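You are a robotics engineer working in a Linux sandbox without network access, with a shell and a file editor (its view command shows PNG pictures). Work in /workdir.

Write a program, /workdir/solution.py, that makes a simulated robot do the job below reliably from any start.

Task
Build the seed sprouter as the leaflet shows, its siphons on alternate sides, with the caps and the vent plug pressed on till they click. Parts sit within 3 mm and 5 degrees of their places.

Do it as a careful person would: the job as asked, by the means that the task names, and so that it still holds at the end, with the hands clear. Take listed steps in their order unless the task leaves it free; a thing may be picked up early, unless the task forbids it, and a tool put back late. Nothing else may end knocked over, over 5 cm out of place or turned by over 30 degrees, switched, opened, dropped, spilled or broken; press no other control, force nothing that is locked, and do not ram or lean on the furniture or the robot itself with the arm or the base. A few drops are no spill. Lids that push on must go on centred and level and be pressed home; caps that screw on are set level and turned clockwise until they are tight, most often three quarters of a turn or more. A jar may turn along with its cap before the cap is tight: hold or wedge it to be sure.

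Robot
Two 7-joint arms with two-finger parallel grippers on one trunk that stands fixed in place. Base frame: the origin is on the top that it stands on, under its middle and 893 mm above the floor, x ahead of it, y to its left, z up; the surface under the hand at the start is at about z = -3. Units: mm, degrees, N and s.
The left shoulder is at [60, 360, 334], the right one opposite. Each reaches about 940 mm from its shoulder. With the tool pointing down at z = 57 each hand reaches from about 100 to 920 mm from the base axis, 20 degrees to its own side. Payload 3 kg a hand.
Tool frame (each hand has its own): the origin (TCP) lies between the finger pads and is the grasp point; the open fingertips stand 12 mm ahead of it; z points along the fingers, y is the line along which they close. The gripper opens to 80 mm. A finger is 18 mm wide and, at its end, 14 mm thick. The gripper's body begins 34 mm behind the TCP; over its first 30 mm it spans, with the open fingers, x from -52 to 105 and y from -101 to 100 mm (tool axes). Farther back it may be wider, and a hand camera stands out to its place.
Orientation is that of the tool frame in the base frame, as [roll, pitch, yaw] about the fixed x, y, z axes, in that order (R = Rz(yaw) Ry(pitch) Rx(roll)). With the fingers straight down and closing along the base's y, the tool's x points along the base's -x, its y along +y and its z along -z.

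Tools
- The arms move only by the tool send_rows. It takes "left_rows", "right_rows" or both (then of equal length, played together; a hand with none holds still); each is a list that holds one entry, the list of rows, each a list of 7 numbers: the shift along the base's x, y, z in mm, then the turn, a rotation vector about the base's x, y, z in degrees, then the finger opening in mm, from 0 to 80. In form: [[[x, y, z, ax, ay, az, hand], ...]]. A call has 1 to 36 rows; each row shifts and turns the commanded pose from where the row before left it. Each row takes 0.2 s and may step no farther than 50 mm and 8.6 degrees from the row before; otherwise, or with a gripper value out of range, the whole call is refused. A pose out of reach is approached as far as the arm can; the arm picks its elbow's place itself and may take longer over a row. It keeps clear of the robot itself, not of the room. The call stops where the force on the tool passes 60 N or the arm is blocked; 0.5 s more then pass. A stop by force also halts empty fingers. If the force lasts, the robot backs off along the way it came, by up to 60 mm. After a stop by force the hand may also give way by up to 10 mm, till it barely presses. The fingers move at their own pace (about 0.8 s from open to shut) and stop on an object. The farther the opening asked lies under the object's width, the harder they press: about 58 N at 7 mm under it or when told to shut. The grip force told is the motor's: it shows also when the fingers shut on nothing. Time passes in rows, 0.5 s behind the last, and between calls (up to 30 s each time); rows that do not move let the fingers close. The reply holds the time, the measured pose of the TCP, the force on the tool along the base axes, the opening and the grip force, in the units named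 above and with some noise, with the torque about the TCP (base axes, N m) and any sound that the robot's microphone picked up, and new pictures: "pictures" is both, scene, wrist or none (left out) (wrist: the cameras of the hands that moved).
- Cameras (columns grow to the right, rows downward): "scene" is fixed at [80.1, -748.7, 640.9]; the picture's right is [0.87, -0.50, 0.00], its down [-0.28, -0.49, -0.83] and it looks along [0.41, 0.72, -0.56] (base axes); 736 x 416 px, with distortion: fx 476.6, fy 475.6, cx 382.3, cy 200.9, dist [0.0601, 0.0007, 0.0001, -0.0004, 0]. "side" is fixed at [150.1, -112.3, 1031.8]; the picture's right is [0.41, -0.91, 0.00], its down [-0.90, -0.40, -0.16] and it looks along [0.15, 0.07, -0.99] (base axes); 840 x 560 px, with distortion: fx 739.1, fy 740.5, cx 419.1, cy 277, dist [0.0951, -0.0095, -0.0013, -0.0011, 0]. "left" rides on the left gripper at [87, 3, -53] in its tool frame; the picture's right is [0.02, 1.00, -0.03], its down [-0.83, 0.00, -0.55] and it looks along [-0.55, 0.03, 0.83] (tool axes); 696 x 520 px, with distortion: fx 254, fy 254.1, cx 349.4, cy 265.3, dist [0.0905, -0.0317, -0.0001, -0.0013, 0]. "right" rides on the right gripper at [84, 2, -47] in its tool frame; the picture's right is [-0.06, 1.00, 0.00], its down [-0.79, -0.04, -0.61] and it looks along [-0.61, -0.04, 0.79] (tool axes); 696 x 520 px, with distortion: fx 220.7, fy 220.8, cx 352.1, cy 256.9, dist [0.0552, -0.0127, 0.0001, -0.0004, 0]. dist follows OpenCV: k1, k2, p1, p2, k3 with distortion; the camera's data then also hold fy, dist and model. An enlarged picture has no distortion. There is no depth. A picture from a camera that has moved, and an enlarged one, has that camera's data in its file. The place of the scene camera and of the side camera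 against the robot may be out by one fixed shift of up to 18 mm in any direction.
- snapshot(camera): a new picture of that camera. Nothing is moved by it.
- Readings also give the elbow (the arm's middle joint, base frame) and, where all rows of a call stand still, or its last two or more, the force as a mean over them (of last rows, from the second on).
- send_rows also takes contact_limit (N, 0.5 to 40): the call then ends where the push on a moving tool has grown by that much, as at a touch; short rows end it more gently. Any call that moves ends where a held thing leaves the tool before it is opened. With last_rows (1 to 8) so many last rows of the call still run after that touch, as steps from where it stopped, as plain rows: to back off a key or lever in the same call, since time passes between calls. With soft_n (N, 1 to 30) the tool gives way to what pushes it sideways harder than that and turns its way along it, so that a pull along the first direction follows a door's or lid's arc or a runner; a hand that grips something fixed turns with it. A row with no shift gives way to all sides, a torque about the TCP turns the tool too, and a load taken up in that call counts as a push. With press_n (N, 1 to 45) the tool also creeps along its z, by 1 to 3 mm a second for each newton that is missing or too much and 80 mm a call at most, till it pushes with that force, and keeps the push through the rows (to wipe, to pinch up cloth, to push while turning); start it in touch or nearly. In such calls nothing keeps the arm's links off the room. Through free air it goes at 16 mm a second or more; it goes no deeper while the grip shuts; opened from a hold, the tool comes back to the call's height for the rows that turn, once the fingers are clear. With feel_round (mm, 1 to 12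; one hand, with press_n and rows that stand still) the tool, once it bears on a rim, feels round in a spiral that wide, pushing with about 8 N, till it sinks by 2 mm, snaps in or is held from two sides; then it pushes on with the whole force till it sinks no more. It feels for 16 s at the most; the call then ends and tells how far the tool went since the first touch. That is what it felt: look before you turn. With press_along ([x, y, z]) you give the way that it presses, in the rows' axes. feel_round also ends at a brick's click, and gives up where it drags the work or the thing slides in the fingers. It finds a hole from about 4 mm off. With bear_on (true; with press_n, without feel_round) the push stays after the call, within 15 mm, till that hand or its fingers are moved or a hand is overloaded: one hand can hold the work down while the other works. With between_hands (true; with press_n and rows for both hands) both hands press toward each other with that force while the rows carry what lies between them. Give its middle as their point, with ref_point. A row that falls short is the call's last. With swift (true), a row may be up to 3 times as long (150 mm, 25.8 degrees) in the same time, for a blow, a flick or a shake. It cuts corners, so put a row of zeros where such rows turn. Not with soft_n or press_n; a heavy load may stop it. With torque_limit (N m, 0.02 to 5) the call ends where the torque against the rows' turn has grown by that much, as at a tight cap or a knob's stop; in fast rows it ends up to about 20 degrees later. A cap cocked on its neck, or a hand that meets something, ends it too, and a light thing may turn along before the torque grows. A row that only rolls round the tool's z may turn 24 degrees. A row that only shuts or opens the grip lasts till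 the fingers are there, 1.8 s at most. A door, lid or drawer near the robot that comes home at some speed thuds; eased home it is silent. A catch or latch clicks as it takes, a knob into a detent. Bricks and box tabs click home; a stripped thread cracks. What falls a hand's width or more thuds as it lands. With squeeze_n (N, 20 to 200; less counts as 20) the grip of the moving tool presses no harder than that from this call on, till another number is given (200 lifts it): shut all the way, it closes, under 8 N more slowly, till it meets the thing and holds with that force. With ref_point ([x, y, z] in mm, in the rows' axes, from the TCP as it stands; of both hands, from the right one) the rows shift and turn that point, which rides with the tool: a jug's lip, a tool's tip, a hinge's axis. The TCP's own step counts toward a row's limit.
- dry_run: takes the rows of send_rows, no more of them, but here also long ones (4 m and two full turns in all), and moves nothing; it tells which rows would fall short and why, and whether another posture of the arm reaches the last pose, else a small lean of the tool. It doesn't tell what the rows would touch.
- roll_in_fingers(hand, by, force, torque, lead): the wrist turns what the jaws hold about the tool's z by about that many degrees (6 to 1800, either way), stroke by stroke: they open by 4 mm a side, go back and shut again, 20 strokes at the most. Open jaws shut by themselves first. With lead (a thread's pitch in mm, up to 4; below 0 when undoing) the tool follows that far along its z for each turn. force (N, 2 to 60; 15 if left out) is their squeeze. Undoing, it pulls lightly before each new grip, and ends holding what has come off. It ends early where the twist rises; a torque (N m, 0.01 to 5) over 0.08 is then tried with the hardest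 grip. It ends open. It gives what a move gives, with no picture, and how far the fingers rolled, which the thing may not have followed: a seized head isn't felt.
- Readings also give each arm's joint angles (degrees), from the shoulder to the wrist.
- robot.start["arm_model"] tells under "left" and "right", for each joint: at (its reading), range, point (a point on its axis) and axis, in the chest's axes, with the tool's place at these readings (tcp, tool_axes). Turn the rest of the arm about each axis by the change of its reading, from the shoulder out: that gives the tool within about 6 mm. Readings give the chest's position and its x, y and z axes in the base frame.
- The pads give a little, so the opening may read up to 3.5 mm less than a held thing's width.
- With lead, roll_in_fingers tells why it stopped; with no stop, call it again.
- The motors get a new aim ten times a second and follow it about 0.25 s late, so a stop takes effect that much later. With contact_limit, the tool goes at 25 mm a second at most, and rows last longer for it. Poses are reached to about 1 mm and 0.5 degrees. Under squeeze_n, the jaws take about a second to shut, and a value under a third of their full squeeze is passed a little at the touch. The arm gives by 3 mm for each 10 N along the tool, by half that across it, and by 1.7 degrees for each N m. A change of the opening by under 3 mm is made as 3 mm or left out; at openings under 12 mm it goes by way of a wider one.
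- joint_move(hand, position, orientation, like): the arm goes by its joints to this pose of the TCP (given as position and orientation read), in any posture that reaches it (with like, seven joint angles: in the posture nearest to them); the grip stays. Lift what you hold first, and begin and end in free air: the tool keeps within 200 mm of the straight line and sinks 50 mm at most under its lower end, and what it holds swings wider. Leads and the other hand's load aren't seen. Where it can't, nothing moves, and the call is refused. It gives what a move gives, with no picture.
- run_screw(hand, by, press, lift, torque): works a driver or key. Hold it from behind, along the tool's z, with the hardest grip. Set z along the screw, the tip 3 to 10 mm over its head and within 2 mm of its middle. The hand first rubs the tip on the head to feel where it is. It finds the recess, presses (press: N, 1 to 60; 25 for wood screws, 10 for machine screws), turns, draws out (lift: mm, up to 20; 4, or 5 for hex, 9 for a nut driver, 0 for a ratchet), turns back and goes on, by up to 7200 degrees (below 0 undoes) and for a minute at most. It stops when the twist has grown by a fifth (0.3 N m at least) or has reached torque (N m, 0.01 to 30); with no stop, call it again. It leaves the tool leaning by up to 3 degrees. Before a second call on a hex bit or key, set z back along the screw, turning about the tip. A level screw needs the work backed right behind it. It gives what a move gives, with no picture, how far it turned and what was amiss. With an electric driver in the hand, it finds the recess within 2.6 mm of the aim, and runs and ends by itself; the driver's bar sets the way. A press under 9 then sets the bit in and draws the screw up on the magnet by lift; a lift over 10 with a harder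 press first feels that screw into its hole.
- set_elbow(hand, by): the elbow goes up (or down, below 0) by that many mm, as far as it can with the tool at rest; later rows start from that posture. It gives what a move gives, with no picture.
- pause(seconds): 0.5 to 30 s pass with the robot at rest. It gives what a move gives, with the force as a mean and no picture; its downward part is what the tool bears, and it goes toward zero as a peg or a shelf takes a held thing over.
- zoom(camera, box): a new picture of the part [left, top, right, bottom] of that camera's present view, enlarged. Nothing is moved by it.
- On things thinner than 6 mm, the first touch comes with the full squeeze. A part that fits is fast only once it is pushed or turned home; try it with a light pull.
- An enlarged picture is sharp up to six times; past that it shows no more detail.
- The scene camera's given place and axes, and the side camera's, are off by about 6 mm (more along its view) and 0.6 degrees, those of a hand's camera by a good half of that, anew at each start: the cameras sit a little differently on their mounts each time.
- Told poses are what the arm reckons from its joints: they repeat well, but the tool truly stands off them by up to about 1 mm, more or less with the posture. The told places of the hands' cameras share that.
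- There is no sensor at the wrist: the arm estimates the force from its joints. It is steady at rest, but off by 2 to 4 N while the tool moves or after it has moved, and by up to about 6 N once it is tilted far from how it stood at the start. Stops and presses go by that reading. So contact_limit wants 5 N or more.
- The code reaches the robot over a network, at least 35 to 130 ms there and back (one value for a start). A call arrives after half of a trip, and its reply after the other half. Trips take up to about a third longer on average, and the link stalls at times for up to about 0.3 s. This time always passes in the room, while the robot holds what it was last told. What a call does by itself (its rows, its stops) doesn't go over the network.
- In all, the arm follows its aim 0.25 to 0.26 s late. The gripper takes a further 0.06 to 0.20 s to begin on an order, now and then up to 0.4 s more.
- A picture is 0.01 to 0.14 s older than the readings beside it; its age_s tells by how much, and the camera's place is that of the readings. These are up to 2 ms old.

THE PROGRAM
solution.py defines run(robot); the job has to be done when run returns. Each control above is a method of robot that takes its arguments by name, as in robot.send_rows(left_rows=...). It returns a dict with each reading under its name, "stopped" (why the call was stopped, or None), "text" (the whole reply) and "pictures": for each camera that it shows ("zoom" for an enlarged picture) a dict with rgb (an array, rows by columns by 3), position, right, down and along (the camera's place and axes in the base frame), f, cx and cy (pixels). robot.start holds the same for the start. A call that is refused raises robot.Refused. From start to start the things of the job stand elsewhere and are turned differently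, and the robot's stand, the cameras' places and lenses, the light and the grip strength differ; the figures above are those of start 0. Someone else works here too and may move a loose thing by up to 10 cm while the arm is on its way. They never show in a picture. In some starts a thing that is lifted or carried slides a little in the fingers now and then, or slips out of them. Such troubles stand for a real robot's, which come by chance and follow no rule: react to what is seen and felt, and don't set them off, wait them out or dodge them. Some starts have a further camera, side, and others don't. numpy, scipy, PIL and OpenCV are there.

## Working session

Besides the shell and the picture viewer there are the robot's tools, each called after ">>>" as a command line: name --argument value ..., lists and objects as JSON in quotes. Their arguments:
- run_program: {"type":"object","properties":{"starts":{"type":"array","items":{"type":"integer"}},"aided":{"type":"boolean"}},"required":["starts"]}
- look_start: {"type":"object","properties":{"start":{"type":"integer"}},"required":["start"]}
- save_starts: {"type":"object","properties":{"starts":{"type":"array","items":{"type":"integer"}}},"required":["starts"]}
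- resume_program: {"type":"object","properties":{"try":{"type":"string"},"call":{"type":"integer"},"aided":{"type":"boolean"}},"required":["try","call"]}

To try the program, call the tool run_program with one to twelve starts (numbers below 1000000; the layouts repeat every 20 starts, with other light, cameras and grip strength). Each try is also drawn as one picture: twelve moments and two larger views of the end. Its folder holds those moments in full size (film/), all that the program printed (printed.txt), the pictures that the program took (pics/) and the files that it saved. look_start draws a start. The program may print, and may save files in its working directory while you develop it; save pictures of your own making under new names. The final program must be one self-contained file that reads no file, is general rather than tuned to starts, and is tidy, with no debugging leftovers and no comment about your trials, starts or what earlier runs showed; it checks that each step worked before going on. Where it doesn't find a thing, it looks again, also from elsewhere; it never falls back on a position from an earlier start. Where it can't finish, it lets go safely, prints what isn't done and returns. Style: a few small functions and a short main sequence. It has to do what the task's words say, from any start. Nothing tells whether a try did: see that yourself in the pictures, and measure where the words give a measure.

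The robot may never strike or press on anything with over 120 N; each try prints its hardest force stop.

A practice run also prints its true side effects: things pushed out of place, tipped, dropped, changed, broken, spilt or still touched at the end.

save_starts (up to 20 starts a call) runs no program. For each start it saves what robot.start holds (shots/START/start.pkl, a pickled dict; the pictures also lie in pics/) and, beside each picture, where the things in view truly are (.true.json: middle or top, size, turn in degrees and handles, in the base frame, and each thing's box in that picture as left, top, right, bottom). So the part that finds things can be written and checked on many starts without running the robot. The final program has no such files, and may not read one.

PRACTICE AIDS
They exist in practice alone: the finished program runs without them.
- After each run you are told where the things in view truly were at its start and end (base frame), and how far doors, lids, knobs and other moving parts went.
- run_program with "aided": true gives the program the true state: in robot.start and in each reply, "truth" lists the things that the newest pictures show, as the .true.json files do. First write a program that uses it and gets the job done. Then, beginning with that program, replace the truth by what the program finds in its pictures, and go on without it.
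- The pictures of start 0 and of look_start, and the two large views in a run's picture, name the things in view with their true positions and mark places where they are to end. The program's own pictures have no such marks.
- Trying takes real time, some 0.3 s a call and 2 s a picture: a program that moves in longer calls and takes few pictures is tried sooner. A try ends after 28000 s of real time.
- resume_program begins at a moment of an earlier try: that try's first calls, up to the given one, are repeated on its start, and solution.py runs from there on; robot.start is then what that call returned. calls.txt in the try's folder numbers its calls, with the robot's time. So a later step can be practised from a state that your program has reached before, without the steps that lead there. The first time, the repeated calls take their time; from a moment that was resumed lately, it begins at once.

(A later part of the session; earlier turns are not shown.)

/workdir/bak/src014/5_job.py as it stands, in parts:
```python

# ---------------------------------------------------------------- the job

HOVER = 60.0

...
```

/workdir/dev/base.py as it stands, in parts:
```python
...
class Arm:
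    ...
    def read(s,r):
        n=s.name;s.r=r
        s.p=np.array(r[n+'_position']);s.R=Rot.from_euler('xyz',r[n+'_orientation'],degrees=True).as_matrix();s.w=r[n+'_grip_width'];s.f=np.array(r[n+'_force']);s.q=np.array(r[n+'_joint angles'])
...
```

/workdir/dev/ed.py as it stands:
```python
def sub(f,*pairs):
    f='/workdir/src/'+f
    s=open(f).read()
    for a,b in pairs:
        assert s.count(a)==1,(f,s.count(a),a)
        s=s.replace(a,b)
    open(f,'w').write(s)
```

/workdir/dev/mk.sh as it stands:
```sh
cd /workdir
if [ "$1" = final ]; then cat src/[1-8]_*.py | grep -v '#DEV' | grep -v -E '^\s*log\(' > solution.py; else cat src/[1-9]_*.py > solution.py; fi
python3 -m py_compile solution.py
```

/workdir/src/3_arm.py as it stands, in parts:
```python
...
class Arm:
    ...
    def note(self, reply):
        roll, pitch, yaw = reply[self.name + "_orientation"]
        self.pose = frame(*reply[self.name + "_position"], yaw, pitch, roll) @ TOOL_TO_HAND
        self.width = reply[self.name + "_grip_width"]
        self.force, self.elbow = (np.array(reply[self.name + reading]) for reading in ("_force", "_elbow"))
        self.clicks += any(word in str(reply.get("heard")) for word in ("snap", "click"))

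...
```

```bash
cd /workdir && mkdir -p bak/src035 && cp src/*.py bak/src035/ && sh dev/mk.sh final && wc solution.py && sed -n 1,330p solution.py
```

```text
  972  5895 48326 solution.py
"""Build the seed sprouter: three tiers with their siphon caps, then the lid and its vent plug.

Lengths are in mm, angles in degrees. A pose is a 4 x 4 matrix in the base frame. A part's frame
lies in the middle of its foot, z up; a tier's x points to its siphon. A hand's frame is the tool's,
turned over: z runs up the wrist, the fingers close along y and the camera stands at -x.
"""
import itertools
from contextlib import suppress
from dataclasses import dataclass, replace

import cv2
import numpy as np
from scipy.ndimage import maximum_filter1d
from scipy.optimize import least_squares
from scipy.spatial.transform import Rotation


class Trouble(Exception):
    """A step did not turn out as it should."""


# ---------------------------------------------------------------- poses

def frame(x=0.0, y=0.0, z=0.0, yaw=0.0, pitch=0.0, roll=0.0):
    pose = np.eye(4)
    pose[:3, :3] = Rotation.from_euler("ZYX", [yaw, pitch, roll], degrees=True).as_matrix()
    pose[:3, 3] = x, y, z
    return pose


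def coords(pose):
    """The six numbers from which frame() makes this pose."""
    return np.r_[pose[:3, 3], Rotation.from_matrix(pose[:3, :3]).as_euler("ZYX", degrees=True)]


def apply(pose, points):
    return np.asarray(points, float) @ pose[:3, :3].T + pose[:3, 3]


def raised(pose, height, up=(0, 0, 1)):
    return frame(*np.multiply(height, up)) @ pose


def unit(vectors):
    return vectors / np.linalg.norm(vectors, axis=-1, keepdims=True)


def lattice(*axes):
    return np.stack(np.meshgrid(*axes, indexing="ij"), -1)


inverse = np.linalg.inv


# ---------------------------------------------------------------- the kit

@dataclass(eq=False)
class Part:
    """A part's widest body is a prism with rounded corners; all its sizes go with scale."""
    name: str
    tint: tuple     # weights on L, a, b under which it stands out
    width: float
    corner: float
    low: float      # the body's lower and upper edge, and the whole part's height
    high: float
    top: float
    bevel: float = 0.0
    inset: float = 0.0      # how far the foot stands back from the body
    pose: np.ndarray = None
    scale: float = 1.0
    stance: int = 0         # a cap or plug may be pitched within its frame: 90 on its side, 180 on its head
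    support: float = 0.0    # how well the pictures bear out the pose, from 0 to 1

    @property
    def round(self):
        return 2 * self.corner >= self.width

    def at(self, points):
        return apply(self.pose, self.scale * np.asarray(points, float))

    def outline(self):
        """Points round the body, seen from above, and their outward normals."""
        flat = self.width / 2 - self.corner
        arc = np.exp(0.5j * np.pi * np.arange(0.5, 16, 1 if self.round else 5) / 16)
        side = self.width / 2 + 1j * np.arange(-flat + 1, flat, 3)
        turns = 1j ** np.arange(4)[:, None]
        points = (turns * np.r_[side, flat * (1 + 1j) + self.corner * arc]).ravel()
        normals = (turns * np.r_[np.ones(len(side)), arc]).ravel()
        return [np.c_[v.real, v.imag, 0 * v.real] for v in (points, normals)]

    def rings(self):
        """The outline at the foot, at the body's lower and upper edge and on its bevel."""
        points, normals = self.outline()
        upper = points + [0, 0, self.high]
        return np.array([points - self.inset * normals, points + [0, 0, self.low],
                         upper, upper + self.bevel * ([0, 0, 1] - normals)])

    def resting(self, stance):
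        """The pose within its frame in which it touches the ground, pitched by so much."""
        pose = frame(pitch=stance) @ frame(z=-self.top / 2)
        return raised(pose, -apply(pose, self.rings())[..., 2].min())

    def pieces(self):
        """The convex pieces that make its silhouette: the body, and the stem of a fallen plug."""
        foot, *body = self.rings()
        pieces = [body, [foot, foot + [0, 0, self.low]]] if self.stance and self.inset else [body]
        return [apply(self.resting(self.stance), np.concatenate(piece)) for piece in pieces]

    def hull(self):
        return self.at(apply(self.resting(self.stance), self.rings()).reshape(-1, 3)[::3])

    def distance(self, other):
        return np.linalg.norm((self.pose - other.pose)[:3, 3])

    def overlaps(self, other):
        return np.linalg.norm((self.pose - other.pose)[:2, 3]) < (self.width + other.width) / 2.2


DISH = Part("dish", (1, 0, 0), 110, 8, 0, 49.3, 50, bevel=0.7)
LID = Part("lid", (1, 0, 0), 110, 8, 7, 10, 26)
CAP = Part("cap", (0, 0.95, 0.3), 17, 8.5, 0, 16, 18, bevel=2)
PLUG = Part("plug", (-1, 0, 0), 23.5, 11.75, 9, 21.5, 22.5, bevel=1, inset=6.1)
TIERS = [Part(colour + " tier", tint, 110, 8, 7, 36.3, 37, bevel=0.7) for colour, tint in
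         (("green", (0, -1, 0.2)), ("orange", (0, 0.65, 0.75)), ("purple", (0, 0.35, -0.95)))]
WALL, KNOB = 3.0, 28.0
SIPHON_OFFSET, SIPHON_RADIUS, SIPHON_FOOT, SIPHON_TOP = 26.0, 3.6, 10.0, 20.0
BOARD = np.array([[-385, -175], [385, 125]])    # about the dish: x to the right, y away from the robot

LEAFLET = np.array([[-330, 60], [360, 290]])    # where its panels may lie, in the plane of the sheet

# ---------------------------------------------------------------- pictures

class View:
    """A picture, with the camera's told pose corrected by the error of its mount."""

    def __init__(self, picture, mount):
        told = frame(*picture["position"])
        axes = np.c_[picture["right"], picture["down"], picture["along"]]
        told[:3, :3] = Rotation.from_matrix(axes).as_matrix()
        self.pose = told @ mount
        self.eye = self.pose[:3, 3]
        self.focal = np.array([picture["f"], picture.get("fy", picture["f"])])
        self.centre = np.array([picture["cx"], picture["cy"]]) - 0.5
        self.dist = np.asarray(picture.get("dist", np.zeros(5)), float)
        self.lab = cv2.cvtColor(np.float32(picture["rgb"]) / 255, cv2.COLOR_RGB2Lab)

    def project(self, points):
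        x, y, z = np.moveaxis(apply(inverse(self.pose), points), -1, 0)
        z = np.maximum(z, 0.55 * np.hypot(x, y))
        x, y = x / z, y / z
        k1, k2, p1, p2, k3 = self.dist
        r = x * x + y * y
        gain = 1 + r * (k1 + r * (k2 + r * k3)) + 2 * (p1 * y + p2 * x)
        return np.stack([x * gain + p2 * r, y * gain + p1 * r], -1) * self.focal + self.centre

    def rays(self, pixels):
        flat = ((pixels - self.centre) / self.focal)[:, None]
        flat = cv2.undistortPointsIter(flat, np.eye(3), self.dist, None, None, (3, 30, 1e-6))
        return unit(np.c_[flat[:, 0], np.ones(len(flat))])

    def sample(self, pixels):
        """The colours at an array of pixels; NaN where the picture shows nothing of use."""
        return cv2.remap(self.lab, np.float32(pixels), None, cv2.INTER_LINEAR, borderValue=[np.nan] * 3)

    def hide(self, points):
        cv2.fillConvexPoly(self.lab, cv2.convexHull(np.int32(self.project(points))), [np.nan] * 3)


def blur(image, sigma):
    """Gaussian blur that leaves out NaN."""
    known = np.isfinite(image)
    weight = cv2.GaussianBlur(np.float32(known), (0, 0), sigma)
    return cv2.GaussianBlur(np.float32(np.where(known, image, 0)), (0, 0), sigma) / (weight + 1e-6)


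def matched_rays(views):
    """Features seen in two views: the views' numbers and the rays in each camera's frame."""
    sift = cv2.SIFT_create(2500, contrastThreshold=0.02, enable_precise_upscale=True)
    rays, marks, matches = [], [], []
    for view in views:
        spots, mark = sift.detectAndCompute(np.uint8(2.55 * view.lab[..., 0]), None)
        rays.append(view.rays(np.array([spot.pt for spot in spots])))
        marks.append(np.sqrt(mark / mark.sum(1, keepdims=True)))
    for i, j in itertools.combinations(range(len(views)), 2):
        for best, second in cv2.BFMatcher().knnMatch(marks[i], marks[j], k=2):
            a, b = rays[i][best.queryIdx], rays[j][best.trainIdx]
            if best.distance < 0.8 * second.distance and min(a[2], b[2]) > 0.6:
                matches.append((i, j, a, b))
    if len(matches) < 100:
        raise Trouble("the hand's camera shows too little to be calibrated")
    return [np.array(column) for column in zip(*matches)]


def mount_error(views):
    """The correction of a hand camera's pose that makes the rays to each feature meet."""
    i, j, ray_i, ray_j = matched_rays(views)
    spread = np.r_[[3] * 3 + [0.4] * 3, ([0.15] * 3 + [0.025] * 3) * len(views)]

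    def misses(x):
        poses = np.array([v.pose @ frame(*x[:6] + own) for v, own in zip(views, x[6:].reshape(-1, 6))])
        a, b = (np.einsum("nij,nj->ni", poses[k, :3, :3], ray) for k, ray in ((i, ray_i), (j, ray_j)))
        base = poses[j, :3, 3] - poses[i, :3, 3]
        across = np.c_[np.cross(base, a), np.cross(base, b)]
        return views[0].focal[0] * np.sum(unit(across)[:, :3] * b, 1)

    x = 0 * spread
    for limit in (8, 4, 2, 1, 0.8, 0.7):
        weight = np.maximum(0, 1 - (misses(x) / limit) ** 2) * 2.6 / limit
        x = least_squares(lambda x: np.r_[weight * misses(x), x / spread], x).x
    return frame(*x[:6])


# ---------------------------------------------------------------- finding and measuring parts

def candidates(view, kind, ground, region, count):
    """The likeliest poses of a part that stands in a region of the ground frame's plane."""
    step = 1 if kind.round else 2
    white = kind.tint[0] > 0
    height = kind.high if white else (kind.low + kind.high) / 2
    spots = lattice(*(np.arange(a, b, step) for a, b in np.transpose(region)), [height])[:, :, 0]
    image = view.sample(view.project(apply(ground, spots))) @ np.float32(kind.tint)
    sigma = 0.9 if white else 1.8
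    slopes = np.array(np.gradient(blur(image, sigma))) * 2.5 * sigma * np.isfinite(image)
    slopes /= np.hypot(*slopes) + (3 if white else 12)
    points, normals = kind.outline()
    half, yaws, scores = int(0.75 * kind.width / step), range(0, 1 if kind.round else 90, 3), []
    for yaw in yaws:
        cells = np.int32(np.round(apply(frame(yaw=yaw), points)[:, :2] * kind.scale / step)) + half
        kernels = np.zeros((2, 2 * half + 1, 2 * half + 1), np.float32)
        for kernel, normal in zip(kernels, apply(frame(yaw=yaw), normals).T):
            np.add.at(kernel, tuple(cells.T), -normal / len(cells))
        scores.append(sum(cv2.filter2D(s, -1, k, borderType=cv2.BORDER_CONSTANT) for s, k in zip(slopes, kernels)))
    score, turn, found = np.max(scores, 0), np.argmax(scores, 0), []
    while len(found) < count and score.max() > 0.35:
        cell = np.unravel_index(score.argmax(), score.shape)
        found.append(replace(kind, pose=ground @ frame(*spots[cell][:2], yaw=yaws[turn[cell]]), support=score[cell]))
        score[np.linalg.norm(spots - spots[cell], axis=-1) < 0.7 * kind.width] = 0
    return found


def contour(view, part):
    """Yields points on the part's silhouette, in its own frame, each with its outward direction in the picture."""
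    pieces = part.pieces()
    shapes = [np.float32(view.project(part.at(piece))) for piece in pieces]
    for piece, shape in zip(pieces, shapes):
        corners = piece[cv2.convexHull(shape, returnPoints=False)[:, 0]]
        sights = unit(corners - apply(inverse(part.pose), view.eye))
        way = np.cumsum(np.linalg.norm(np.cross(corners - np.roll(corners, 1, 0), sights), axis=1))
        spots = np.linspace(0, way[-1], 64 if part.round else 144, endpoint=False)
        points = np.transpose([np.interp(spots, way, axis, period=way[-1]) for axis in corners.T])
        pixels = view.project(part.at(points))
        outward = unit((np.roll(pixels, -1, 0) - np.roll(pixels, 1, 0))[:, ::-1] * [1, -1])
        others = [cv2.convexHull(other) for other in shapes if other is not shape]
        for row, pixel in zip(np.c_[points, outward], pixels):
            if all(cv2.pointPolygonTest(other, pixel, True) < -2 for other in others):
                yield row


def silhouette(view, part, reach):
    """The points and directions of the part's contour, the pixels within reach where its tint
    falls off most, and by how much it does."""
    points, outward = np.hsplit(np.array(list(contour(view, part))), [3])
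    pixels = view.project(part.at(points))
    per_mm = view.focal[0] / np.linalg.norm(part.pose[:3, 3] - view.eye)
    gap = int(np.clip(0.6 * per_mm, 3, 6))
    offsets = np.arange(-int(reach * per_mm) - gap, int(reach * per_mm) + gap + 0.1, 0.5)
    lines = view.sample(pixels[:, None] + offsets[:, None] * outward[:, None]) @ np.float32(part.tint)
    ramp = np.sin(np.linspace(np.pi, -np.pi, 2 * gap + 3))[1:-1]
    falls = np.lib.stride_tricks.sliding_window_view(lines, len(ramp), 1) @ (ramp / ramp[:gap].sum())
    seen = np.isfinite(falls[:, falls.shape[1] // 2])
    falls = np.nan_to_num(falls)
    edges = pixels + offsets[gap + falls.argmax(1), None] * outward
    return points[seen], outward[seen] / per_mm, edges[seen], falls.max(1)[seen]


def fit(part, views, spread, reach):
    """Move a part onto its silhouette in the views; spread tells how far its x, y, z, yaw, pitch,
    roll and scale may be out."""
    spread = np.maximum(spread, 1e-4)

    def moved(x):
        return replace(part, pose=part.pose @ frame(*(x * spread)[:6]), scale=part.scale + x[6] * spread[6])

    def misses(x):
        return np.concatenate([np.sum((view.project(moved(x).at(points)) - edges) * outward, 1)
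                               for view, (points, outward, edges, _) in zip(views, found)])

    x = np.zeros(7)
    tolerance = 0.9 if part.round else max(1, np.linalg.norm(views[0].eye - part.pose[:3, 3]) / 200)
    for limit in np.geomspace(reach, 1.4 * tolerance, 5):
        found = [silhouette(view, moved(x), limit) for view in views]
        clear = np.concatenate([f[3] for f in found]) > (2.5 if part.tint[0] else 6)
        if clear.sum() < 12:
            return replace(part, support=0.0)
        for width in (limit, limit / 2, limit / 3):
            weight = clear / (1 + (misses(x) / width) ** 2) / limit
            x = least_squares(lambda x: np.r_[weight * misses(x), x / 2], x, method="lm", xtol=1e-3).x
    return replace(moved(x), support=np.mean(clear * 0.5 ** (misses(x) / tolerance) ** 2))


def refind(part, views, spread):
    part = fit(part, views, spread, 4)
    if part.support < 0.5:
        raise Trouble(f"the {part.name} is no longer where it was")
    return part


def best(parts):
    return max(parts, key=lambda part: part.support)


def lightness(view, part, x, z, radius):
    """The picture's lightness over a level disc on the part, by angle and radius."""
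    disc = np.exp(1j * np.linspace(0, 2 * np.pi, 40))[:, None] * np.arange(0, radius, 0.4) + x
    return view.sample(view.project(part.at(np.stack([disc.real, disc.imag, 0 * disc.real + z], -1))))[..., 0]


def fit_leaning(guess, views):
    """The pose of a tier or the lid, which may lean any way and lie at any height."""
    leans = [frame(yaw=yaw) @ frame(pitch=25) @ frame(yaw=-yaw) for yaw in range(0, 360, 45)]
    fits = [replace(guess, pose=guess.pose @ lean) for lean in [frame(), *leans]]
    for reach in (25, 12, 5):
        fits = [fit(part, views, [15, 15, 15, 15, 15, 15, 0], reach) for part in fits]
    return siphon_ahead(best(fits), views[0])


def fit_fallen(guess, views):
    """The pose and stance of a cap or the plug, which may stand on either end or lie on its side."""
    spread = [5, 5, 10, 0, 0, 0, 0]
    upright = fit(fit(guess, views, spread, 8), views, spread, 4)
```

```bash
cd /workdir && sleep 2 && sed -n 331,680p solution.py
```

```text
    lying = [replace(guess, pose=guess.pose @ frame(yaw=yaw), stance=stance)
             for stance in ((53, 72, 90) if guess.inset else (90,)) for yaw in range(0, 360, 30)]
    for reach in (8, 4, 4):
        lying = [fit(part, views, [5, 5, 10, 15, 0, 0, 0], reach) for part in lying]
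    if best(lying).support > upright.support:
        return best(lying)
    face = lightness(views[0], upright, 0, guess.top, guess.width / 2 - 3)
    if np.ptp(np.nanmean(face, 0)) > 4:
        return fit(replace(upright, pose=raised(upright.pose, guess.low), stance=180), views, spread, 4)
    return upright


def siphon_ahead(part, view):
    """A tier, turned by quarters so that its x points to the siphon; any other part as it is."""
    if "tier" not in part.name:
        return part
    turns = [replace(part, pose=part.pose @ frame(yaw=yaw)) for yaw in range(0, 360, 90)]
    marks = [np.nanmean(np.diff(blur(lightness(view, t, SIPHON_OFFSET, SIPHON_FOOT, 12), 1.5)) ** 2) for t in turns]
    return turns[np.nanargmax(marks)]


def tier_order(view, sheet):
    """The tiers in the leaflet's order, and whether the lowest has its siphon on the right.

    Each tier fills two panels in turn. The second is centred on the siphon, so the tier
    reaches out to the other side."""
    spots = lattice(*(np.arange(a, b, 3) for a, b in LEAFLET.T), [0])[:, :, 0]
    page = view.sample(view.project(apply(sheet, spots)))
    page = blur(page - np.nanmedian(page[80:-80], (0, 1)), 2.5)

    def tint(tier, panel, aside=0):
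        row, column = divmod(panel, 4)
        likeness = page @ tier.tint - abs(page @ np.cross(tier.tint, [0.5, 0, 0]))
        return np.roll(np.maximum(likeness, 0), (-34 * column - aside, 30 * row), (0, 1))

    def match(order):
        """How well the panels show this order, for each place of the first panel."""
        upper_left = (spots[..., 0] < LEAFLET[:, 0].mean()) & (spots[..., 1] > LEAFLET[:, 1].mean())
        return upper_left * np.prod([tint(order[n // 2], n + 1) for n in range(6)], 0) ** (1 / 6)

    *_, rival, order = sorted(itertools.permutations(TIERS), key=lambda order: match(order).max())
    if match(order).max() < max(5, 1.3 * match(rival).max()):
        return None
    leans = [(tint(tier, 2 * n + 2, -11) - tint(tier, 2 * n + 2, 11)).flat[match(order).argmax()]
             for n, tier in enumerate(order)]
    return order, leans[0] + leans[2] > 2 * leans[1]

# ---------------------------------------------------------------- the arms

TOOL_TO_HAND = frame(pitch=180)
BODY = np.array([[[-26, -102, 34], [26, 102, 100]], [[26, -20, 46], [52, 20, 100]],
                 [[-108, -24, 44], [-70, 24, 90]], [[-48, -48, 100], [48, 48, 260]]])
FINGERTIP = 12.0
HOVER = 60.0        # the hand's height over a part before it takes it and after it lets go
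EYE_TO_HAND = frame(88, 0, -51)
LOOK_DOWN = 35.0    # the hand's pitch at which its camera looks straight down


def finger_boxes(opening):
    finger = np.array([[[-9, 0, -FINGERTIP], [9, 14, 7]], [[-11, 0, 7], [11, 26, 45]]]) + [0, opening / 2, 0]
    return np.r_[finger, finger * [1, -1, 1]]


def box_points(boxes, counts):
    return np.concatenate([lattice(*map(np.linspace, low, high, counts)).reshape(-1, 3) for low, high in boxes])


def hand_points(opening):
    return np.r_[BODY_POINTS, box_points(finger_boxes(opening), (2, 2, 2))]


BODY_POINTS = box_points(BODY, (3, 7, 3))


class Arm:
    def __init__(self, robot, name, side):
        self.robot, self.name, self.side = robot, name, side
        self.shoulder, self.home = np.array([60, 360 * side, 334.0]), frame(470, 470 * side, 400)
        self.mount, self.opening, self.clicks = np.eye(4), 80.0, 0
        self.note(robot.start)
        self.aim = self.pose
        self.lens = self.look()
        self.lens_hand = self.pose

    def note(self, reply):
        roll, pitch, yaw = reply[self.name + "_orientation"]
        self.pose = frame(*reply[self.name + "_position"], yaw, pitch, roll) @ TOOL_TO_HAND
        self.width = reply[self.name + "_grip_width"]
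        self.force, self.elbow = (np.array(reply[self.name + reading]) for reading in ("_force", "_elbow"))
        self.clicks += any(word in str(reply.get("heard")) for word in ("snap", "click"))

    @property
    def holding(self):
        return self.opening == 0 and self.width > 1.5

    def twist(self, pose):
        """How far the wrist is turned from the middle of its range."""
        heading = complex(*pose[:2, 0]) / complex(*pose[:2, 3] - self.shoulder[:2])
        return np.angle(heading * (1 + 1j * self.side), deg=True)

    def wrist(self, pose):
        """About where the wrist joint is."""
        return apply(pose, [*88 * unit(apply(inverse(pose), self.shoulder)[:2]), 207])

    def stretch(self, pose):
        return np.linalg.norm(self.wrist(pose) - self.shoulder)

    def bend(self, pose):
        """About how far the wrist bends the hand down from the line of the forearm."""
        reach = self.wrist(pose) - self.shoulder
        forearm = np.interp(self.stretch(pose), [250, 430, 600, 700], [68, 58, 42, 24])
        return 90 - forearm + np.degrees(np.arcsin(unit(reach)[2]) + np.arcsin(unit(reach[:2]) @ pose[:2, 2]))

    def between(self, start, end, step=42.0, turn=8.0, pivot=np.eye(4)):
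        """Poses after start up to end: the pivot goes straight, the wrist turns the way it can."""
        a, b = coords(start @ pivot), coords(end @ pivot)
        b[3] += 360 * np.round((self.twist(end) - self.twist(start) - b[3] + a[3]) / 360)
        swing = np.linalg.norm(b[3:] - a[3:])
        count = max(1, int(np.ceil(max(np.linalg.norm(b[:3] - a[:3]) / step, swing / turn))))
        return [frame(*c) @ inverse(pivot) for c in np.linspace(a, b, count + 1)[1:]]

    def through(self, stations, **pace):
        return [pose for leg in zip([self.aim, *stations], stations) for pose in self.between(*leg, **pace)]

    def rows(self, poses):
        rows = [[*(b - a)[:3, 3], *Rotation.from_matrix(b[:3, :3] @ a[:3, :3].T).as_rotvec(degrees=True),
                 self.opening] for a, b in zip([self.aim, *poses], poses)]
        return {self.name + "_rows": [np.array(rows).tolist()]}

    def send(self, poses, **options):
        reply = self.robot.send_rows(**self.rows(poses), **options)
        self.note(reply)
        self.aim = self.pose if reply["stopped"] or "press_n" in options else poses[-1]
        return reply["stopped"]

    def move(self, *stations, **pace):
        poses = self.through(stations, **pace) + [stations[-1]]
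        for first in range(0, len(poses), 36):
            stopped = self.send(poses[first:first + 36])
            if stopped or np.abs(coords(inverse(self.aim) @ self.pose)).max() > 5:
                self.aim = self.pose
                raise Trouble(f"the {self.name} arm {stopped or 'fell short'}")

    def travel(self, *stations):
        """Move through free air in stages, and raise the elbow whenever it has swung in towards the mast."""
        poses = self.through(stations)
        for stage in np.array_split(poses, len(poses) // 16 + 1):
            ahead, elbow = (complex(*point[:2] - self.shoulder[:2]) for point in (self.pose[:, 3], self.elbow))
            if self.side * (elbow * abs(ahead) / ahead).imag < -85:
                self.note(self.robot.set_elbow(hand=self.name, by=250))
            self.move(*stage)

    def lower(self, target, beyond=0, up=(0, 0, 1)):
        """Come down on a pose, slowly at the end, and so far beyond it; tells whether something pushed back."""
        self.move(raised(target, 45, up), raised(target, 30, up), step=10)
        lag = frame(*(self.aim - self.pose)[:3, 3])
        heights = [*range(25, 5, -5), *np.arange(6, -beyond - 1, -1.5)]
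        return self.send([raised(lag @ target, height, up) for height in heights], contact_limit=11)

    def grip(self, opening):
        if opening != self.opening:
            self.opening = opening
            self.send([self.aim] * 3)

    def release(self):
        """Open by a little first, so that a clinging pad does not drag the part along, and rise."""
        if self.holding:
            for wider in (3, 8):
                self.grip(min(80, self.width + wider))
        self.move(raised(self.aim, HOVER), step=15)

    def give_up(self):
        """Put down what the fingers hold, right where they are, and rise clear."""
        if self.holding:
            self.send(self.through([raised(self.aim, -300)], step=10), contact_limit=10)
        if self.pose[2, 3] < 250:
            self.release()

    def reaches(self, poses):
        return (min(map(self.stretch, poses)) > 185 and min(map(self.bend, poses)) > -15
                and "every row is in reach" in self.robot.dry_run(**self.rows(poses))["text"])

    def look(self, points=None):
        """A picture from the hand's camera; given points, enlarged on them, with the hand blanked out."""
        if points is None:
            return View(self.robot.snapshot(camera=self.name)["pictures"][self.name], self.mount)
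        pixels = self.lens.project(apply(self.lens_hand @ inverse(self.pose), points))
        size = np.array(self.lens.lab.shape[1::-1])
        middle = (pixels.max(0) + pixels.min(0)) / 2
        half = np.maximum(np.ptp(pixels, axis=0) / 2 + 20, size / 12)
        box = np.r_[np.clip(middle - half, 0, size * 5 / 6), np.clip(middle + half, size / 6, size)]
        reply = self.robot.zoom(camera=self.name, box=np.int32(box).tolist())
        view = View(reply["pictures"]["zoom"], self.mount)
        for solid in (*finger_boxes(self.width), BODY[0]):
            margin = np.sign(solid - solid.mean(0))
            view.hide(apply(self.pose, box_points([solid + margin], (2, 9, 2))))
        return view

    def measure_held(self, part, spread, reach):
        """The part between the fingers, in the hand's frame: as the camera shows it, if it shows it clearly."""
        views = [self.look(np.r_[part.hull(), part.hull() - [0, 0, reach]])]
        seen = best(fit(guess, views, spread, 4) for guess in (part, fit(part, views, spread, reach)))
        return replace(part, pose=inverse(self.pose) @ (seen if seen.support > 0.6 else part).pose)

# ---------------------------------------------------------------- planning

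def box_distance(points, half, low, high):
    beyond = np.c_[abs(points[:, :2]) - half, np.maximum(low - points[:, 2], points[:, 2] - high)]
    return np.linalg.norm(np.maximum(beyond, 0), axis=1) + np.minimum(beyond.max(1), 0)


def part_distance(part, points, hollow):
    points = apply(inverse(part.pose), points) / part.scale
    distance = box_distance(points, part.width / 2, 0, part.high)
    if hollow and part.high > 30:
        return np.maximum(distance, -box_distance(points, part.width / 2 - WALL, WALL, 1000))
    return np.minimum(distance, box_distance(points, min(14, part.width / 2), 0, part.top))


def grasps(part):
    """Hand poses in the part's frame that take it, and its width between the pads there."""
    if "tier" in part.name:
        wall = frame(0, (part.width - WALL) / 2 * part.scale, part.top * part.scale - 8)
        return [frame(yaw=side) @ wall @ frame(yaw=yaw) @ frame(-17, pitch=pitch)
                for side in range(0, 360, 90) for yaw in (0, 180) for pitch in (0, 15)], WALL
    shoulder, width = (part.high, KNOB) if part.name == "lid" else (part.low, part.width)
    ground, underside, holds = frame(), part.resting(part.stance) @ frame(z=shoulder * part.scale), []
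    for yaw, pitch in itertools.product(range(0, 360, 18), (0, -15, 15, -28, 30, 42, 50, 57)):
        hold = frame(yaw=yaw) @ frame(5 * np.sin(np.radians(pitch)) ** 3, pitch=pitch)
        for plane in (ground, underside, ground):
            tips = apply(inverse(plane) @ hold, [[-9, 0, -FINGERTIP], [9, 0, -FINGERTIP]])
            hold = raised(hold, max(0, 3 - tips[:, 2].min()), plane[:3, 2])
        holds.append(hold)
    return holds, width


def turned(part, goal):
    """The poses in which a part stands upright at the goal and looks the same."""
    step = 20 if part.round else 90 if part.name == "lid" else 360
    return [goal @ frame(yaw=yaw) @ inverse(part.resting(part.stance)) for yaw in range(0, 360, step)]


def seat(kind, base, siphon_right=True):
    """Where a part belongs, in the frame of the one that bears it."""
    if kind.name == "cap":
        return frame(SIPHON_OFFSET * base.scale, 0, SIPHON_FOOT * base.scale)
    return frame(z=(base.top - kind.low) * base.scale, yaw=0 if base.name == "dish" and siphon_right else 180)


def ledges(top, kind):
    """The planes on which a fallen part may lie in or on the stack's top part, or lean against it."""
    if kind.round:
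        return [raised(top.pose, SIPHON_FOOT)]
    return [top.pose @ frame(yaw=yaw) @ frame(top.width / 2, 0, top.high, pitch=lean)
            for yaw in range(0, 360, 90) for lean in (0, 20, 40, 60)]


def thinned(stations):
    return stations[:-2:len(stations) // 14 + 1] + stations[-2:]


class Bench:
    """The two arms and what they know of the board: its frame, the stack and the loose parts."""

    def __init__(self, robot):
        self.arms = [Arm(robot, "left", 1), Arm(robot, "right", -1)]
        self.mishaps = (Trouble, robot.Refused, ValueError, cv2.error)
        self.board, self.scale = np.eye(4), 1.0
        self.stack, self.loose, self.tried = [], [], []

    @property
    def top(self):
        return [part for part in self.stack if not part.round][-1]

    def nearer_arm(self, part):
        return self.arms[int(part.pose[1, 3] < 0)]

    # ---- keeping clear

    def clearance(self, points, hollow=False):
        """How near the points come to the stack, the loose parts, the leaflet or the board's ends."""
        x, y, z = apply(inverse(self.board), points).T
        leaflet = np.maximum(0.87 * (122 - y) + 0.5 * z, z - 265)
        ends = np.maximum(500 - abs(x), z - 240)
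        return np.min([leaflet, ends, *(part_distance(part, points, hollow) for part in self.stack + self.loose)])

    def room(self, arm, pose, points):
        return min(self.clearance(apply(pose, points)), self.clearance([arm.wrist(pose)]) - 72)

    def lift(self, arm, pose, points, margin):
        """How much higher the hand has to be to have this margin round it."""
        return next((z for z in range(0, 300, 10) if self.room(arm, raised(pose, z), points) > margin), 300)

    def strain(self, arm, pose, fingers):
        """How awkward a hand pose is; infinite where the hand has no room or the arm no reach."""
        stretch, twist, bend = arm.stretch(pose), abs(arm.twist(pose)), arm.bend(pose)
        body = apply(pose, BODY_POINTS)
        if twist > 150 or bend < -8 or not 190 < stretch < 712 or body[:, 2].min() < self.board[2, 3] + 4:
            return np.inf
        room = self.room(arm, pose, BODY_POINTS)
        posts = [np.linalg.norm(body[:, :2] - other.shoulder[:2], axis=1).min() - (0 if other is arm else 25)
                 for other in self.arms] + [np.linalg.norm(body[:, :2] - [25, 0], axis=1).min()]
        if room < 6 or self.clearance(apply(pose, fingers), hollow=True) < 2 or min(posts) < 85:
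            return np.inf
        return (max(0, 240 - stretch, stretch - 680) + max(0, 115 - min(posts)) + max(0, twist - 125)
                + max(0, 5 - bend) + 2 * max(0, 25 - room) + 0.02 * (stretch + twist))

    def route(self, arm, start, end, held=None):
        """Stations from start to end, over whatever is in the way. A held part is kept low."""
        points = hand_points(arm.opening)
        way = [start, *arm.between(start, end, 28, 7.5, frame(*held.pose[:3, 3]) if held else frame())]
        if held:
            points = np.r_[points, held.hull()]
            way = [raised(pose, min(start[2, 3], end[2, 3]) - pose[2, 3]) for pose in way]
        lifts = maximum_filter1d([self.lift(arm, pose, points, 15) for pose in way], 3)
        lifts = np.minimum(np.maximum.accumulate(lifts), np.maximum.accumulate(lifts[::-1])[::-1])
        return [*map(raised, way, lifts), end]

    def go(self, arm, end):
        for other in self.arms:
            if other is not arm:
                self.park(other)
        arm.travel(*self.route(arm, arm.aim, end))

    def park(self, arm):
        if np.abs(arm.pose - arm.home).max() > 3:
            try:
                arm.travel(*self.route(arm, arm.aim, frame(440, 300 * arm.side, 300)), arm.home)
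            except Trouble:
                if arm.pose[2, 3] < 170:
                    raise
            arm.note(arm.robot.joint_move(hand=arm.name, position=arm.home[:3, 3].tolist(),
                                          orientation=[180, 0, 180], like=[-15, -25, 0, 134, 0, 71, -15]))
            arm.aim = arm.pose

    # ---- looking

    def look_down(self, arm, eye, points):
        heading = np.angle(complex(*(eye - arm.shoulder)[:2]), deg=True) / 2
        pose = frame(*eye, heading, LOOK_DOWN) @ EYE_TO_HAND
        self.go(arm, raised(pose, self.lift(arm, pose, hand_points(80), 25)))
        arm.grip(80)
        return arm.look(points)

    def look_over(self, arm, region, height):
        corners = apply(self.board, lattice(*np.transpose(region), [20]).reshape(-1, 3))
        return self.look_down(arm, apply(self.board, [*np.mean(region, 0) + [0, 15], height]), corners)

    def look_round(self, arm, part):
        """Two close views of a part, from opposite sides."""
```

```bash
cd /workdir && sleep 2 && sed -n 681,1100p solution.py
```

```text
        eyes = part.pose[:3, 3] + np.array([[-10, -55, 260], [40, 55, 260]]) * (0.75 if part.round else 1)
        eyes[:, 0] = np.maximum(eyes[:, 0], 215)
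        return [self.look_down(arm, eye, replace(part, scale=1.3).hull()) for eye in eyes]

    def calibrate(self, arm):
        views = []
        for x, y, z, yaw, pitch in ((420, 280, 310, -45, -5), (400, 60, 300, 0, -10), (430, -20, 300, 45, 10),
                                    (430, 170, 300, -70, 10), (420, 50, 330, -170, 45),
                                    (400, -130, 330, -120, 60), (360, -40, 330, -90, LOOK_DOWN)):
            arm.travel(frame(x, y * arm.side, z, yaw * arm.side, pitch))
            views.append(arm.look())
        arm.mount = arm.mount @ mount_error(views)

    def find_dish(self, arm):
        for aside in (0, 120, -120):
            region = [[180, aside - 280], [520, aside + 280]]
            view = self.look_over(arm, region, 420)
            for guess in candidates(view, DISH, frame(), region, 3):
                dish = fit(guess, self.look_round(arm, guess), [5, 5, 8, 3, 0, 0, 0.03], 5)
                x, y, z, yaw = coords(dish.pose)[:4]
                if dish.support > 0.7 and abs(z) < 20:
                    return replace(dish, pose=frame(x, y, z, (yaw + 45) % 90 - 135))
        raise Trouble("the drip dish was not found")

    def prepare(self):
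        """Calibrate the hands' cameras, find the dish, and make both cameras agree on its height."""
        for arm in self.arms:
            arm.move(raised(arm.aim, max(0, arm.home[2, 3] - arm.aim[2, 3])), arm.home)
        for arm in self.arms:
            self.calibrate(arm)
            self.stack = self.stack or [self.find_dish(arm)]
            arm.dish = self.inspect(arm, self.stack[0]).pose
            self.park(arm)
        self.board, self.scale = self.stack[0].pose, self.stack[0].scale
        self.board[2, 3] = np.mean([arm.dish[2, 3] for arm in self.arms])
        for arm in self.arms:
            arm.mount = arm.mount @ frame(z=(arm.dish - self.board)[2, 3])

    def read_leaflet(self):
        sheet = self.board @ frame(0, 142, -5, roll=60)
        for arm, aside in itertools.product(self.arms, (15, -70, 100)):
            self.go(arm, self.board @ frame(aside, 0, 380, 90, -10) @ EYE_TO_HAND)
            reading = tier_order(arm.look(apply(sheet, lattice(*LEAFLET.T, [0]).reshape(-1, 3))), sheet)
            if reading:
                return reading
        raise Trouble("the leaflet could not be read")

    def survey(self, kinds, doubtful):
        """Find the loose parts. Those of the doubtful kind may have fallen and get a close look."""
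        self.loose, missing = [], list(kinds)
        for arm in self.arms:
            region = np.sort(np.c_[[-40 * arm.side, -BOARD[1, 0] * arm.side], BOARD[:, 1]], axis=0)
            view = self.look_over(arm, region, 400)
            for kind in (*TIERS, CAP, LID, PLUG):
                for guess in candidates(view, replace(kind, scale=self.scale), self.board, region, 4):
                    if kind in missing and not any(map(guess.overlaps, self.loose + self.stack)):
                        close = arm.look(guess.hull())
                        part = fit(guess, [close], [5, 5, 0.5, 5, 0, 0, 0], 5)
                        if part.support > 0.7:
                            self.loose.append(siphon_ahead(part, close))
                            missing.remove(kind)
        for part in [p for p in self.loose if doubtful and p.name == doubtful.name]:
            self.loose.remove(part)
            part = self.examine(part)
            if part.support > 0.7:
                self.loose.append(part)
            else:
                missing.append(doubtful)
        for kind in missing:
            self.loose = self.search(replace(kind, scale=self.scale)) + self.loose

    def search(self, kind):
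        """Look from several places for one more part of a kind: round the board, on it or on other parts."""
        top, guesses, found = self.top, [], []
        for x in (-300, -100, 100, 300):
            region = [[x - 170, -290], [x + 170, 135]]
            view = self.look_over(self.arms[x > 0], region, 440)
            for ledge in ledges(top, kind):
                guesses += candidates(view, kind, ledge, np.outer([-1, 1], [50 + kind.width] * 2), 2)
            view.hide(np.r_[top.hull(), self.stack[0].hull()])
            for height in [0] if kind.round else [0, 30]:
                guesses += candidates(view, kind, raised(self.board, height), region, 4)
        known = [p for p in self.loose + self.stack if p.name == kind.name]
        guesses = [guess for guess in guesses if all(guess.distance(p) > 15 for p in known)]
        while guesses and len(found) < 5 and all(p.support < 0.85 for p in found):
            guess = best(guesses)
            guesses = [other for other in guesses if other.distance(guess) > 35]
            found.append(self.examine(guess))
        return [best(found)] if found and best(found).support > 0.6 else []

    def examine(self, guess):
        views = self.look_round(self.nearer_arm(guess), guess)
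        return fit_fallen(guess, views) if guess.round else fit_leaning(guess, views)

    def inspect(self, arm, part):
        """Measure a part of the stack from straight above."""
        view = self.look_down(arm, part.at([0, 0, part.top + 180]), part.hull())
        return fit(part, [view], [3, 3, 3, 0, 0, 0, 0] if part.round else [3, 3, 3, 3, 2, 2, 0], 6)

    def confirm(self, arm, part):
        """Make sure that a part of the stack sits level in its place, and note just where."""
        seen = self.inspect(arm, part)
        if seen.support < 0.6 or np.any(abs(coords(inverse(part.pose) @ seen.pose)) > [6, 6, 3, 4, 2, 2]):
            raise Trouble(f"the {part.name} does not sit in its place")
        part.pose = frame(*coords(seen.pose)[:4])

    # ---- planning

    def options(self, part, ends):
        """Ways to bring a part to one of the end poses, the easiest untried first: arm, grasp and end."""
        holds, width = grasps(part)
        taking, leaving = (box_points(finger_boxes(width + gap), (4, 4, 3)) for gap in (14, 10))
        options = []
        for arm, hold in itertools.product(self.arms, holds):
            cost = self.strain(arm, part.pose @ hold, taking) + abs(coords(hold)[4])
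            cost += 25 * sum(other is arm and np.allclose(hold, old) for other, old in self.tried)
            level = [end for end in ends if np.isfinite(cost) and abs(end[2] @ hold[:, 1]) < 0.1]
            costs = np.array([cost + self.strain(arm, end @ hold, leaving) for end in level])
            options += [(costs[n], arm, hold, level[n]) for n in costs.argsort()[:6:3] if np.isfinite(costs[n])]
        return [option[1:] for option in sorted(options, key=lambda option: option[0])[:40]]

    def plan(self, part, ends):
        """The first of these ways that is in reach all along, or None."""
        for arm, hold, end in self.options(part, ends):
            for either in self.arms:
                self.park(either)
            take, leave = part.pose @ hold, end @ hold
            there = self.route(arm, arm.aim, raised(take, HOVER, part.pose[:3, 2]))
            onward = self.route(arm, raised(take, 20), raised(leave, 45), replace(part, pose=inverse(hold)))
            if arm.reaches([*thinned(there), take, *thinned(onward), leave, raised(leave, 120)]):
                self.tried.append((arm, hold))
                return arm, hold, end

    def free_places(self, part):
        """Poses on the board with room round the part."""
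        spots = itertools.product(range(-320, 321, 40), (-115, -60, 0) if part.round else (-95, -40, 15))
        moved = sorted((replace(part, pose=self.board @ frame(*spot)) for spot in spots), key=part.distance)
        places = [there.pose for there in moved if self.clearance(there.hull()) > 10 + 30 * part.round
                  and not any(map(there.overlaps, self.loose))]
        return [place @ frame(yaw=yaw) for place in places[:20:2] for yaw in range(0, 360, 45 if part.round else 90)]

    # ---- moving parts

    def take(self, arm, part, hold):
        """Look at the part from close by and grip it. Returns it in the hand's frame."""
        width, big = grasps(part)[1], not part.round
        self.go(arm, raised(part.pose @ hold, HOVER, part.pose[:3, 2]))
        arm.grip(80)
        above = arm.look(part.hull())
        part = refind(part, [above], [3, 3, 2 * big, 3 * (big or part.stance > 0), 0, 0, 0])
        arm.grip(width + 14)
        if arm.lower(part.pose @ hold, up=part.pose[:3, 2]):
            raise Trouble(f"the fingers met something on their way to the {part.name}")
        if part.round:
            part = refind(part, [above, arm.look(part.hull())], [3, 3, 3, 0, 0, 0, 0])
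        arm.grip(0)
        if abs(arm.width - width + 0.5) > 1 + width / 10:
            raise Trouble(f"the fingers missed the {part.name}")
        return arm.measure_held(part, [1, 1, 0.3, 2 * big, 0.3, 0.3, 0], 3)

    def set_down(self, arm, held, end):
        """Carry the held part to its end pose and let go of it there."""
        arm.move(raised(arm.aim, 20), step=8)
        arm.travel(*self.route(arm, arm.aim, raised(end @ inverse(held.pose), 45), held))
        slide = ([0.3, 0.3, 4, 0, 0, 0, 0], 8) if held.round else ([2, 2, 8, 2, 3, 3, 0], 22)
        target = end @ inverse(arm.measure_held(replace(held, pose=arm.pose @ held.pose), *slide).pose)
        arm.lower(target, beyond=9)
        if arm.holding and (arm.pose - target)[2, 3] > 5:
            arm.send([arm.aim] * 5, press_n=10, press_along=[0, 0, -1], feel_round=4)
        if (arm.pose - target)[2, 3] > 5:
            raise Trouble(f"the {held.name} does not go down into its place")
        arm.release()

    def carry(self, part, arm, hold, end):
        """Bring a part to its end pose; put it back if it won't go there."""
        self.park(arm)
        held = self.take(arm, part, hold)
        try:
            self.set_down(arm, held, end)
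        except Trouble:
            if arm.holding:
                self.set_down(arm, held, part.pose)
            raise

    def touch(self, arm, part):
        """Set the shut fingertips on a cap or the plug. Returns the hand's pose."""
        fingers = box_points(finger_boxes(0), (4, 4, 3))
        tips = turned(part, raised(part.pose, part.top * part.scale + FINGERTIP))
        target = min(tips, key=lambda pose: self.strain(arm, pose, fingers))
        self.go(arm, raised(target, 45))
        arm.grip(0)
        if not arm.lower(target, beyond=12):
            raise Trouble(f"the fingertips did not meet the {part.name}")
        return arm.pose

    def press_home(self, arm, part):
        """Press on a cap or the plug harder and harder, and straight down, till it clicks."""
        touch = self.touch(arm, part)
        for _ in range(16):
            if not arm.clicks and arm.force[2] < 50:
                arm.send([frame(*(touch - arm.pose)[:2, 3] + 0.08 * arm.force[:2], -2) @ arm.aim])
        arm.move(touch, step=4)
        arm.release()

    def straighten(self):
        """The stack's joints have some play: slide its top by the plug till it stands right over the dish."""
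        lid, plug = self.stack[-2:]
        arm = self.nearer_arm(lid)
        for _ in range(5):
            self.confirm(arm, lid)
            shift = (arm.dish - lid.pose)[:2, 3]
            if np.linalg.norm(shift) < 1:
                return
            touch = self.touch(arm, replace(plug, pose=lid.pose @ seat(plug, lid)))
            arm.move(raised(touch, -3), frame(*shift, -3) @ touch, frame(*shift, 1) @ touch, step=1)
            arm.release()
        self.confirm(arm, lid)

    def move_aside(self, part, ends):
        """Put a part down at a free place: turned towards upright, or so that it can go on from there."""
        places, way = self.free_places(part), None
        if part.stance:
            tilted = part.resting(max(0, part.stance - 73))
            ends = [raised(place, 2) @ tilted @ inverse(part.resting(part.stance)) for place in places]
            if part.stance == 180:
                turns = [replace(part, pose=part.pose @ frame(yaw=yaw)) for yaw in range(0, 360, 45)]
                part = max(turns, key=lambda turn: len(self.options(turn, ends[:16])))
            way = self.plan(part, ends)
        elsewhere = (replace(part, pose=place) for place in places)
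        handy = (there.pose for there in elsewhere if there.distance(part) > 50 and self.options(there, ends))
        way = way or self.plan(part, list(itertools.islice(handy, 12)))
        if not way:
            raise Trouble(f"no arm can take the {part.name}")
        self.carry(part, *way)

    def mount(self, part, base, arm, hold, end):
        """Put a part on the one that bears it, see that it sits there, and press it home if it clicks on."""
        end, arm.clicks = inverse(base.pose) @ end, 0
        self.confirm(arm, base)
        centring = np.clip((arm.dish - base.pose)[:2, 3], -1, 1) * (0.3 if part.round else 1)
        self.carry(part, arm, hold, frame(*centring) @ base.pose @ end)
        part = replace(part, pose=base.pose @ end @ part.resting(part.stance), stance=0)
        self.confirm(arm, part)
        for _ in range(2):
            if part.round and not arm.clicks:
                self.press_home(arm, part)
                self.confirm(arm, part)
        if part.round and not arm.clicks:
            raise Trouble(f"the {part.name} did not click")
        self.stack.append(part)

    def add(self, kinds, siphon_right):
        """Add the first of the parts that are left to the stack. Whatever goes wrong, look again."""
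        base, self.tried = self.top, []
        for attempt in range(10):
            try:
                if attempt or not self.loose:
                    self.survey(kinds, doubtful=attempt and kinds[0])
                parts = [part for part in self.loose if part.name == kinds[0].name]
                if not parts:
                    raise Trouble(f"the {kinds[0].name} was not found")
                part = max(parts, key=lambda part: (part.overlaps(base), part.stance))
                self.loose.remove(part)
                ends = turned(part, base.pose @ seat(part, base, siphon_right))
                way = (part.round or not part.overlaps(base)) and self.plan(part, ends)
                if way:
                    return self.mount(part, base, *way)
                self.move_aside(part, ends)
            except self.mishaps as mishap:
                print(f"Looking again for the {kinds[0].name}: {mishap}")
                for arm in self.arms:
                    arm.give_up()
        raise Trouble(f"the {kinds[0].name} could not be fitted")


def run(robot):
    bench, left = Bench(robot), [*TIERS, CAP, CAP, CAP, LID, PLUG]
    try:
        bench.prepare()
        (lower, middle, upper), siphon_right = bench.read_leaflet()
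        left = [lower, CAP, middle, CAP, upper, CAP, LID, PLUG]
        while left:
            bench.add(left, siphon_right)
            left.pop(0)
        bench.straighten()
        print("The sprouter is built.")
    except bench.mishaps as mishap:
        print(f"Not done: {mishap}. Still to be fitted: {', '.join(kind.name for kind in left) or 'nothing'}.")
    for arm in bench.arms:
        with suppress(*bench.mishaps):
            arm.give_up()
            bench.park(arm)
```

```bash
cd /workdir && cat dev/mk.sh && for f in src/[1-5]*.py; do echo "== $f"; head -3 $f | cut -c1-100; echo ...; tail -2 $f | cut -c1-100; done; cat dev/ed.py
```

```text
cd /workdir
if [ "$1" = final ]; then cat src/[1-8]_*.py | grep -v '#DEV' | grep -v -E '^\s*log\(' > solution.py; else cat src/[1-9]_*.py > solution.py; fi
python3 -m py_compile solution.py
== src/1_parts.py
"""Build the seed sprouter: three tiers with their siphon caps, then the lid and its vent plug.

Lengths are in mm, angles in degrees. A pose is a 4 x 4 matrix in the base frame. A part's frame
...

LEAFLET = np.array([[-330, 60], [360, 290]])    # where its panels may lie, in the plane of the shee
== src/2_vision.py

# ---------------------------------------------------------------- pictures

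...
    log("READ", [t.name for t in order], np.sort([match(o).max() for o in itertools.permutations(TIE
    return order, leans[0] + leans[2] > 2 * leans[1]
== src/3_arm.py

# ---------------------------------------------------------------- the arms

...
        seen = best(fit(guess, views, spread, 4) for guess in (part, fit(part, views, spread, reach)
        return replace(part, pose=inverse(self.pose) @ (seen if seen.support > 0.6 else part).pose)
== src/4_plan.py

# ---------------------------------------------------------------- planning

...
def thinned(stations):
    return stations[:-2:len(stations) // 14 + 1] + stations[-2:]
== src/5_job.py


class Bench:
...
            arm.give_up()
            bench.park(arm)
def sub(f,*pairs):
    f='/workdir/src/'+f
    s=open(f).read()
    for a,b in pairs:
        assert s.count(a)==1,(f,s.count(a),a)
        s=s.replace(a,b)
    open(f,'w').write(s)
```

```bash
cd /workdir && python3 - <<'E'
import sys
sys.path.insert(0,'dev')
from ed import sub
for f in ('2_vision.py','3_arm.py','4_plan.py'):
    s=open('src/'+f).read()
    open('src/'+f,'w').write('\n'+s)
sub('4_plan.py',("# ---------------------------------------------------------------- planning","# ---------------------------------------------------------------- grasps and seats"))
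sub('5_job.py',("class Bench:","# ---------------------------------------------------------------- the job\n\nclass Bench:"))
sub('1_parts.py',("y away from the robot\n\nLEAFLET","y away from the robot\nLEAFLET"))
sub('3_arm.py',("        self.note(robot.start)\n","        self.dish = None    # the dish's pose as this arm's camera sees it\n        self.note(robot.start)\n"))
E
sh dev/mk.sh final; grep -n -i -E 'log\(|#DEV|sabot|trial|start [0-9]|run [0-9]|open\(|imwrite|truth' solution.py; awk 'length>120' solution.py | wc -l; python3 -m pyflakes solution.py 2>&1 | head; wc -l solution.py; md5sum solution.py; cp solution.py bak/solution_final_candidate.py
```

```text
0
python3.13: No module named pyflakes
977 solution.py
0f5481b41eeb5336114ca782fb3c965b  solution.py
```

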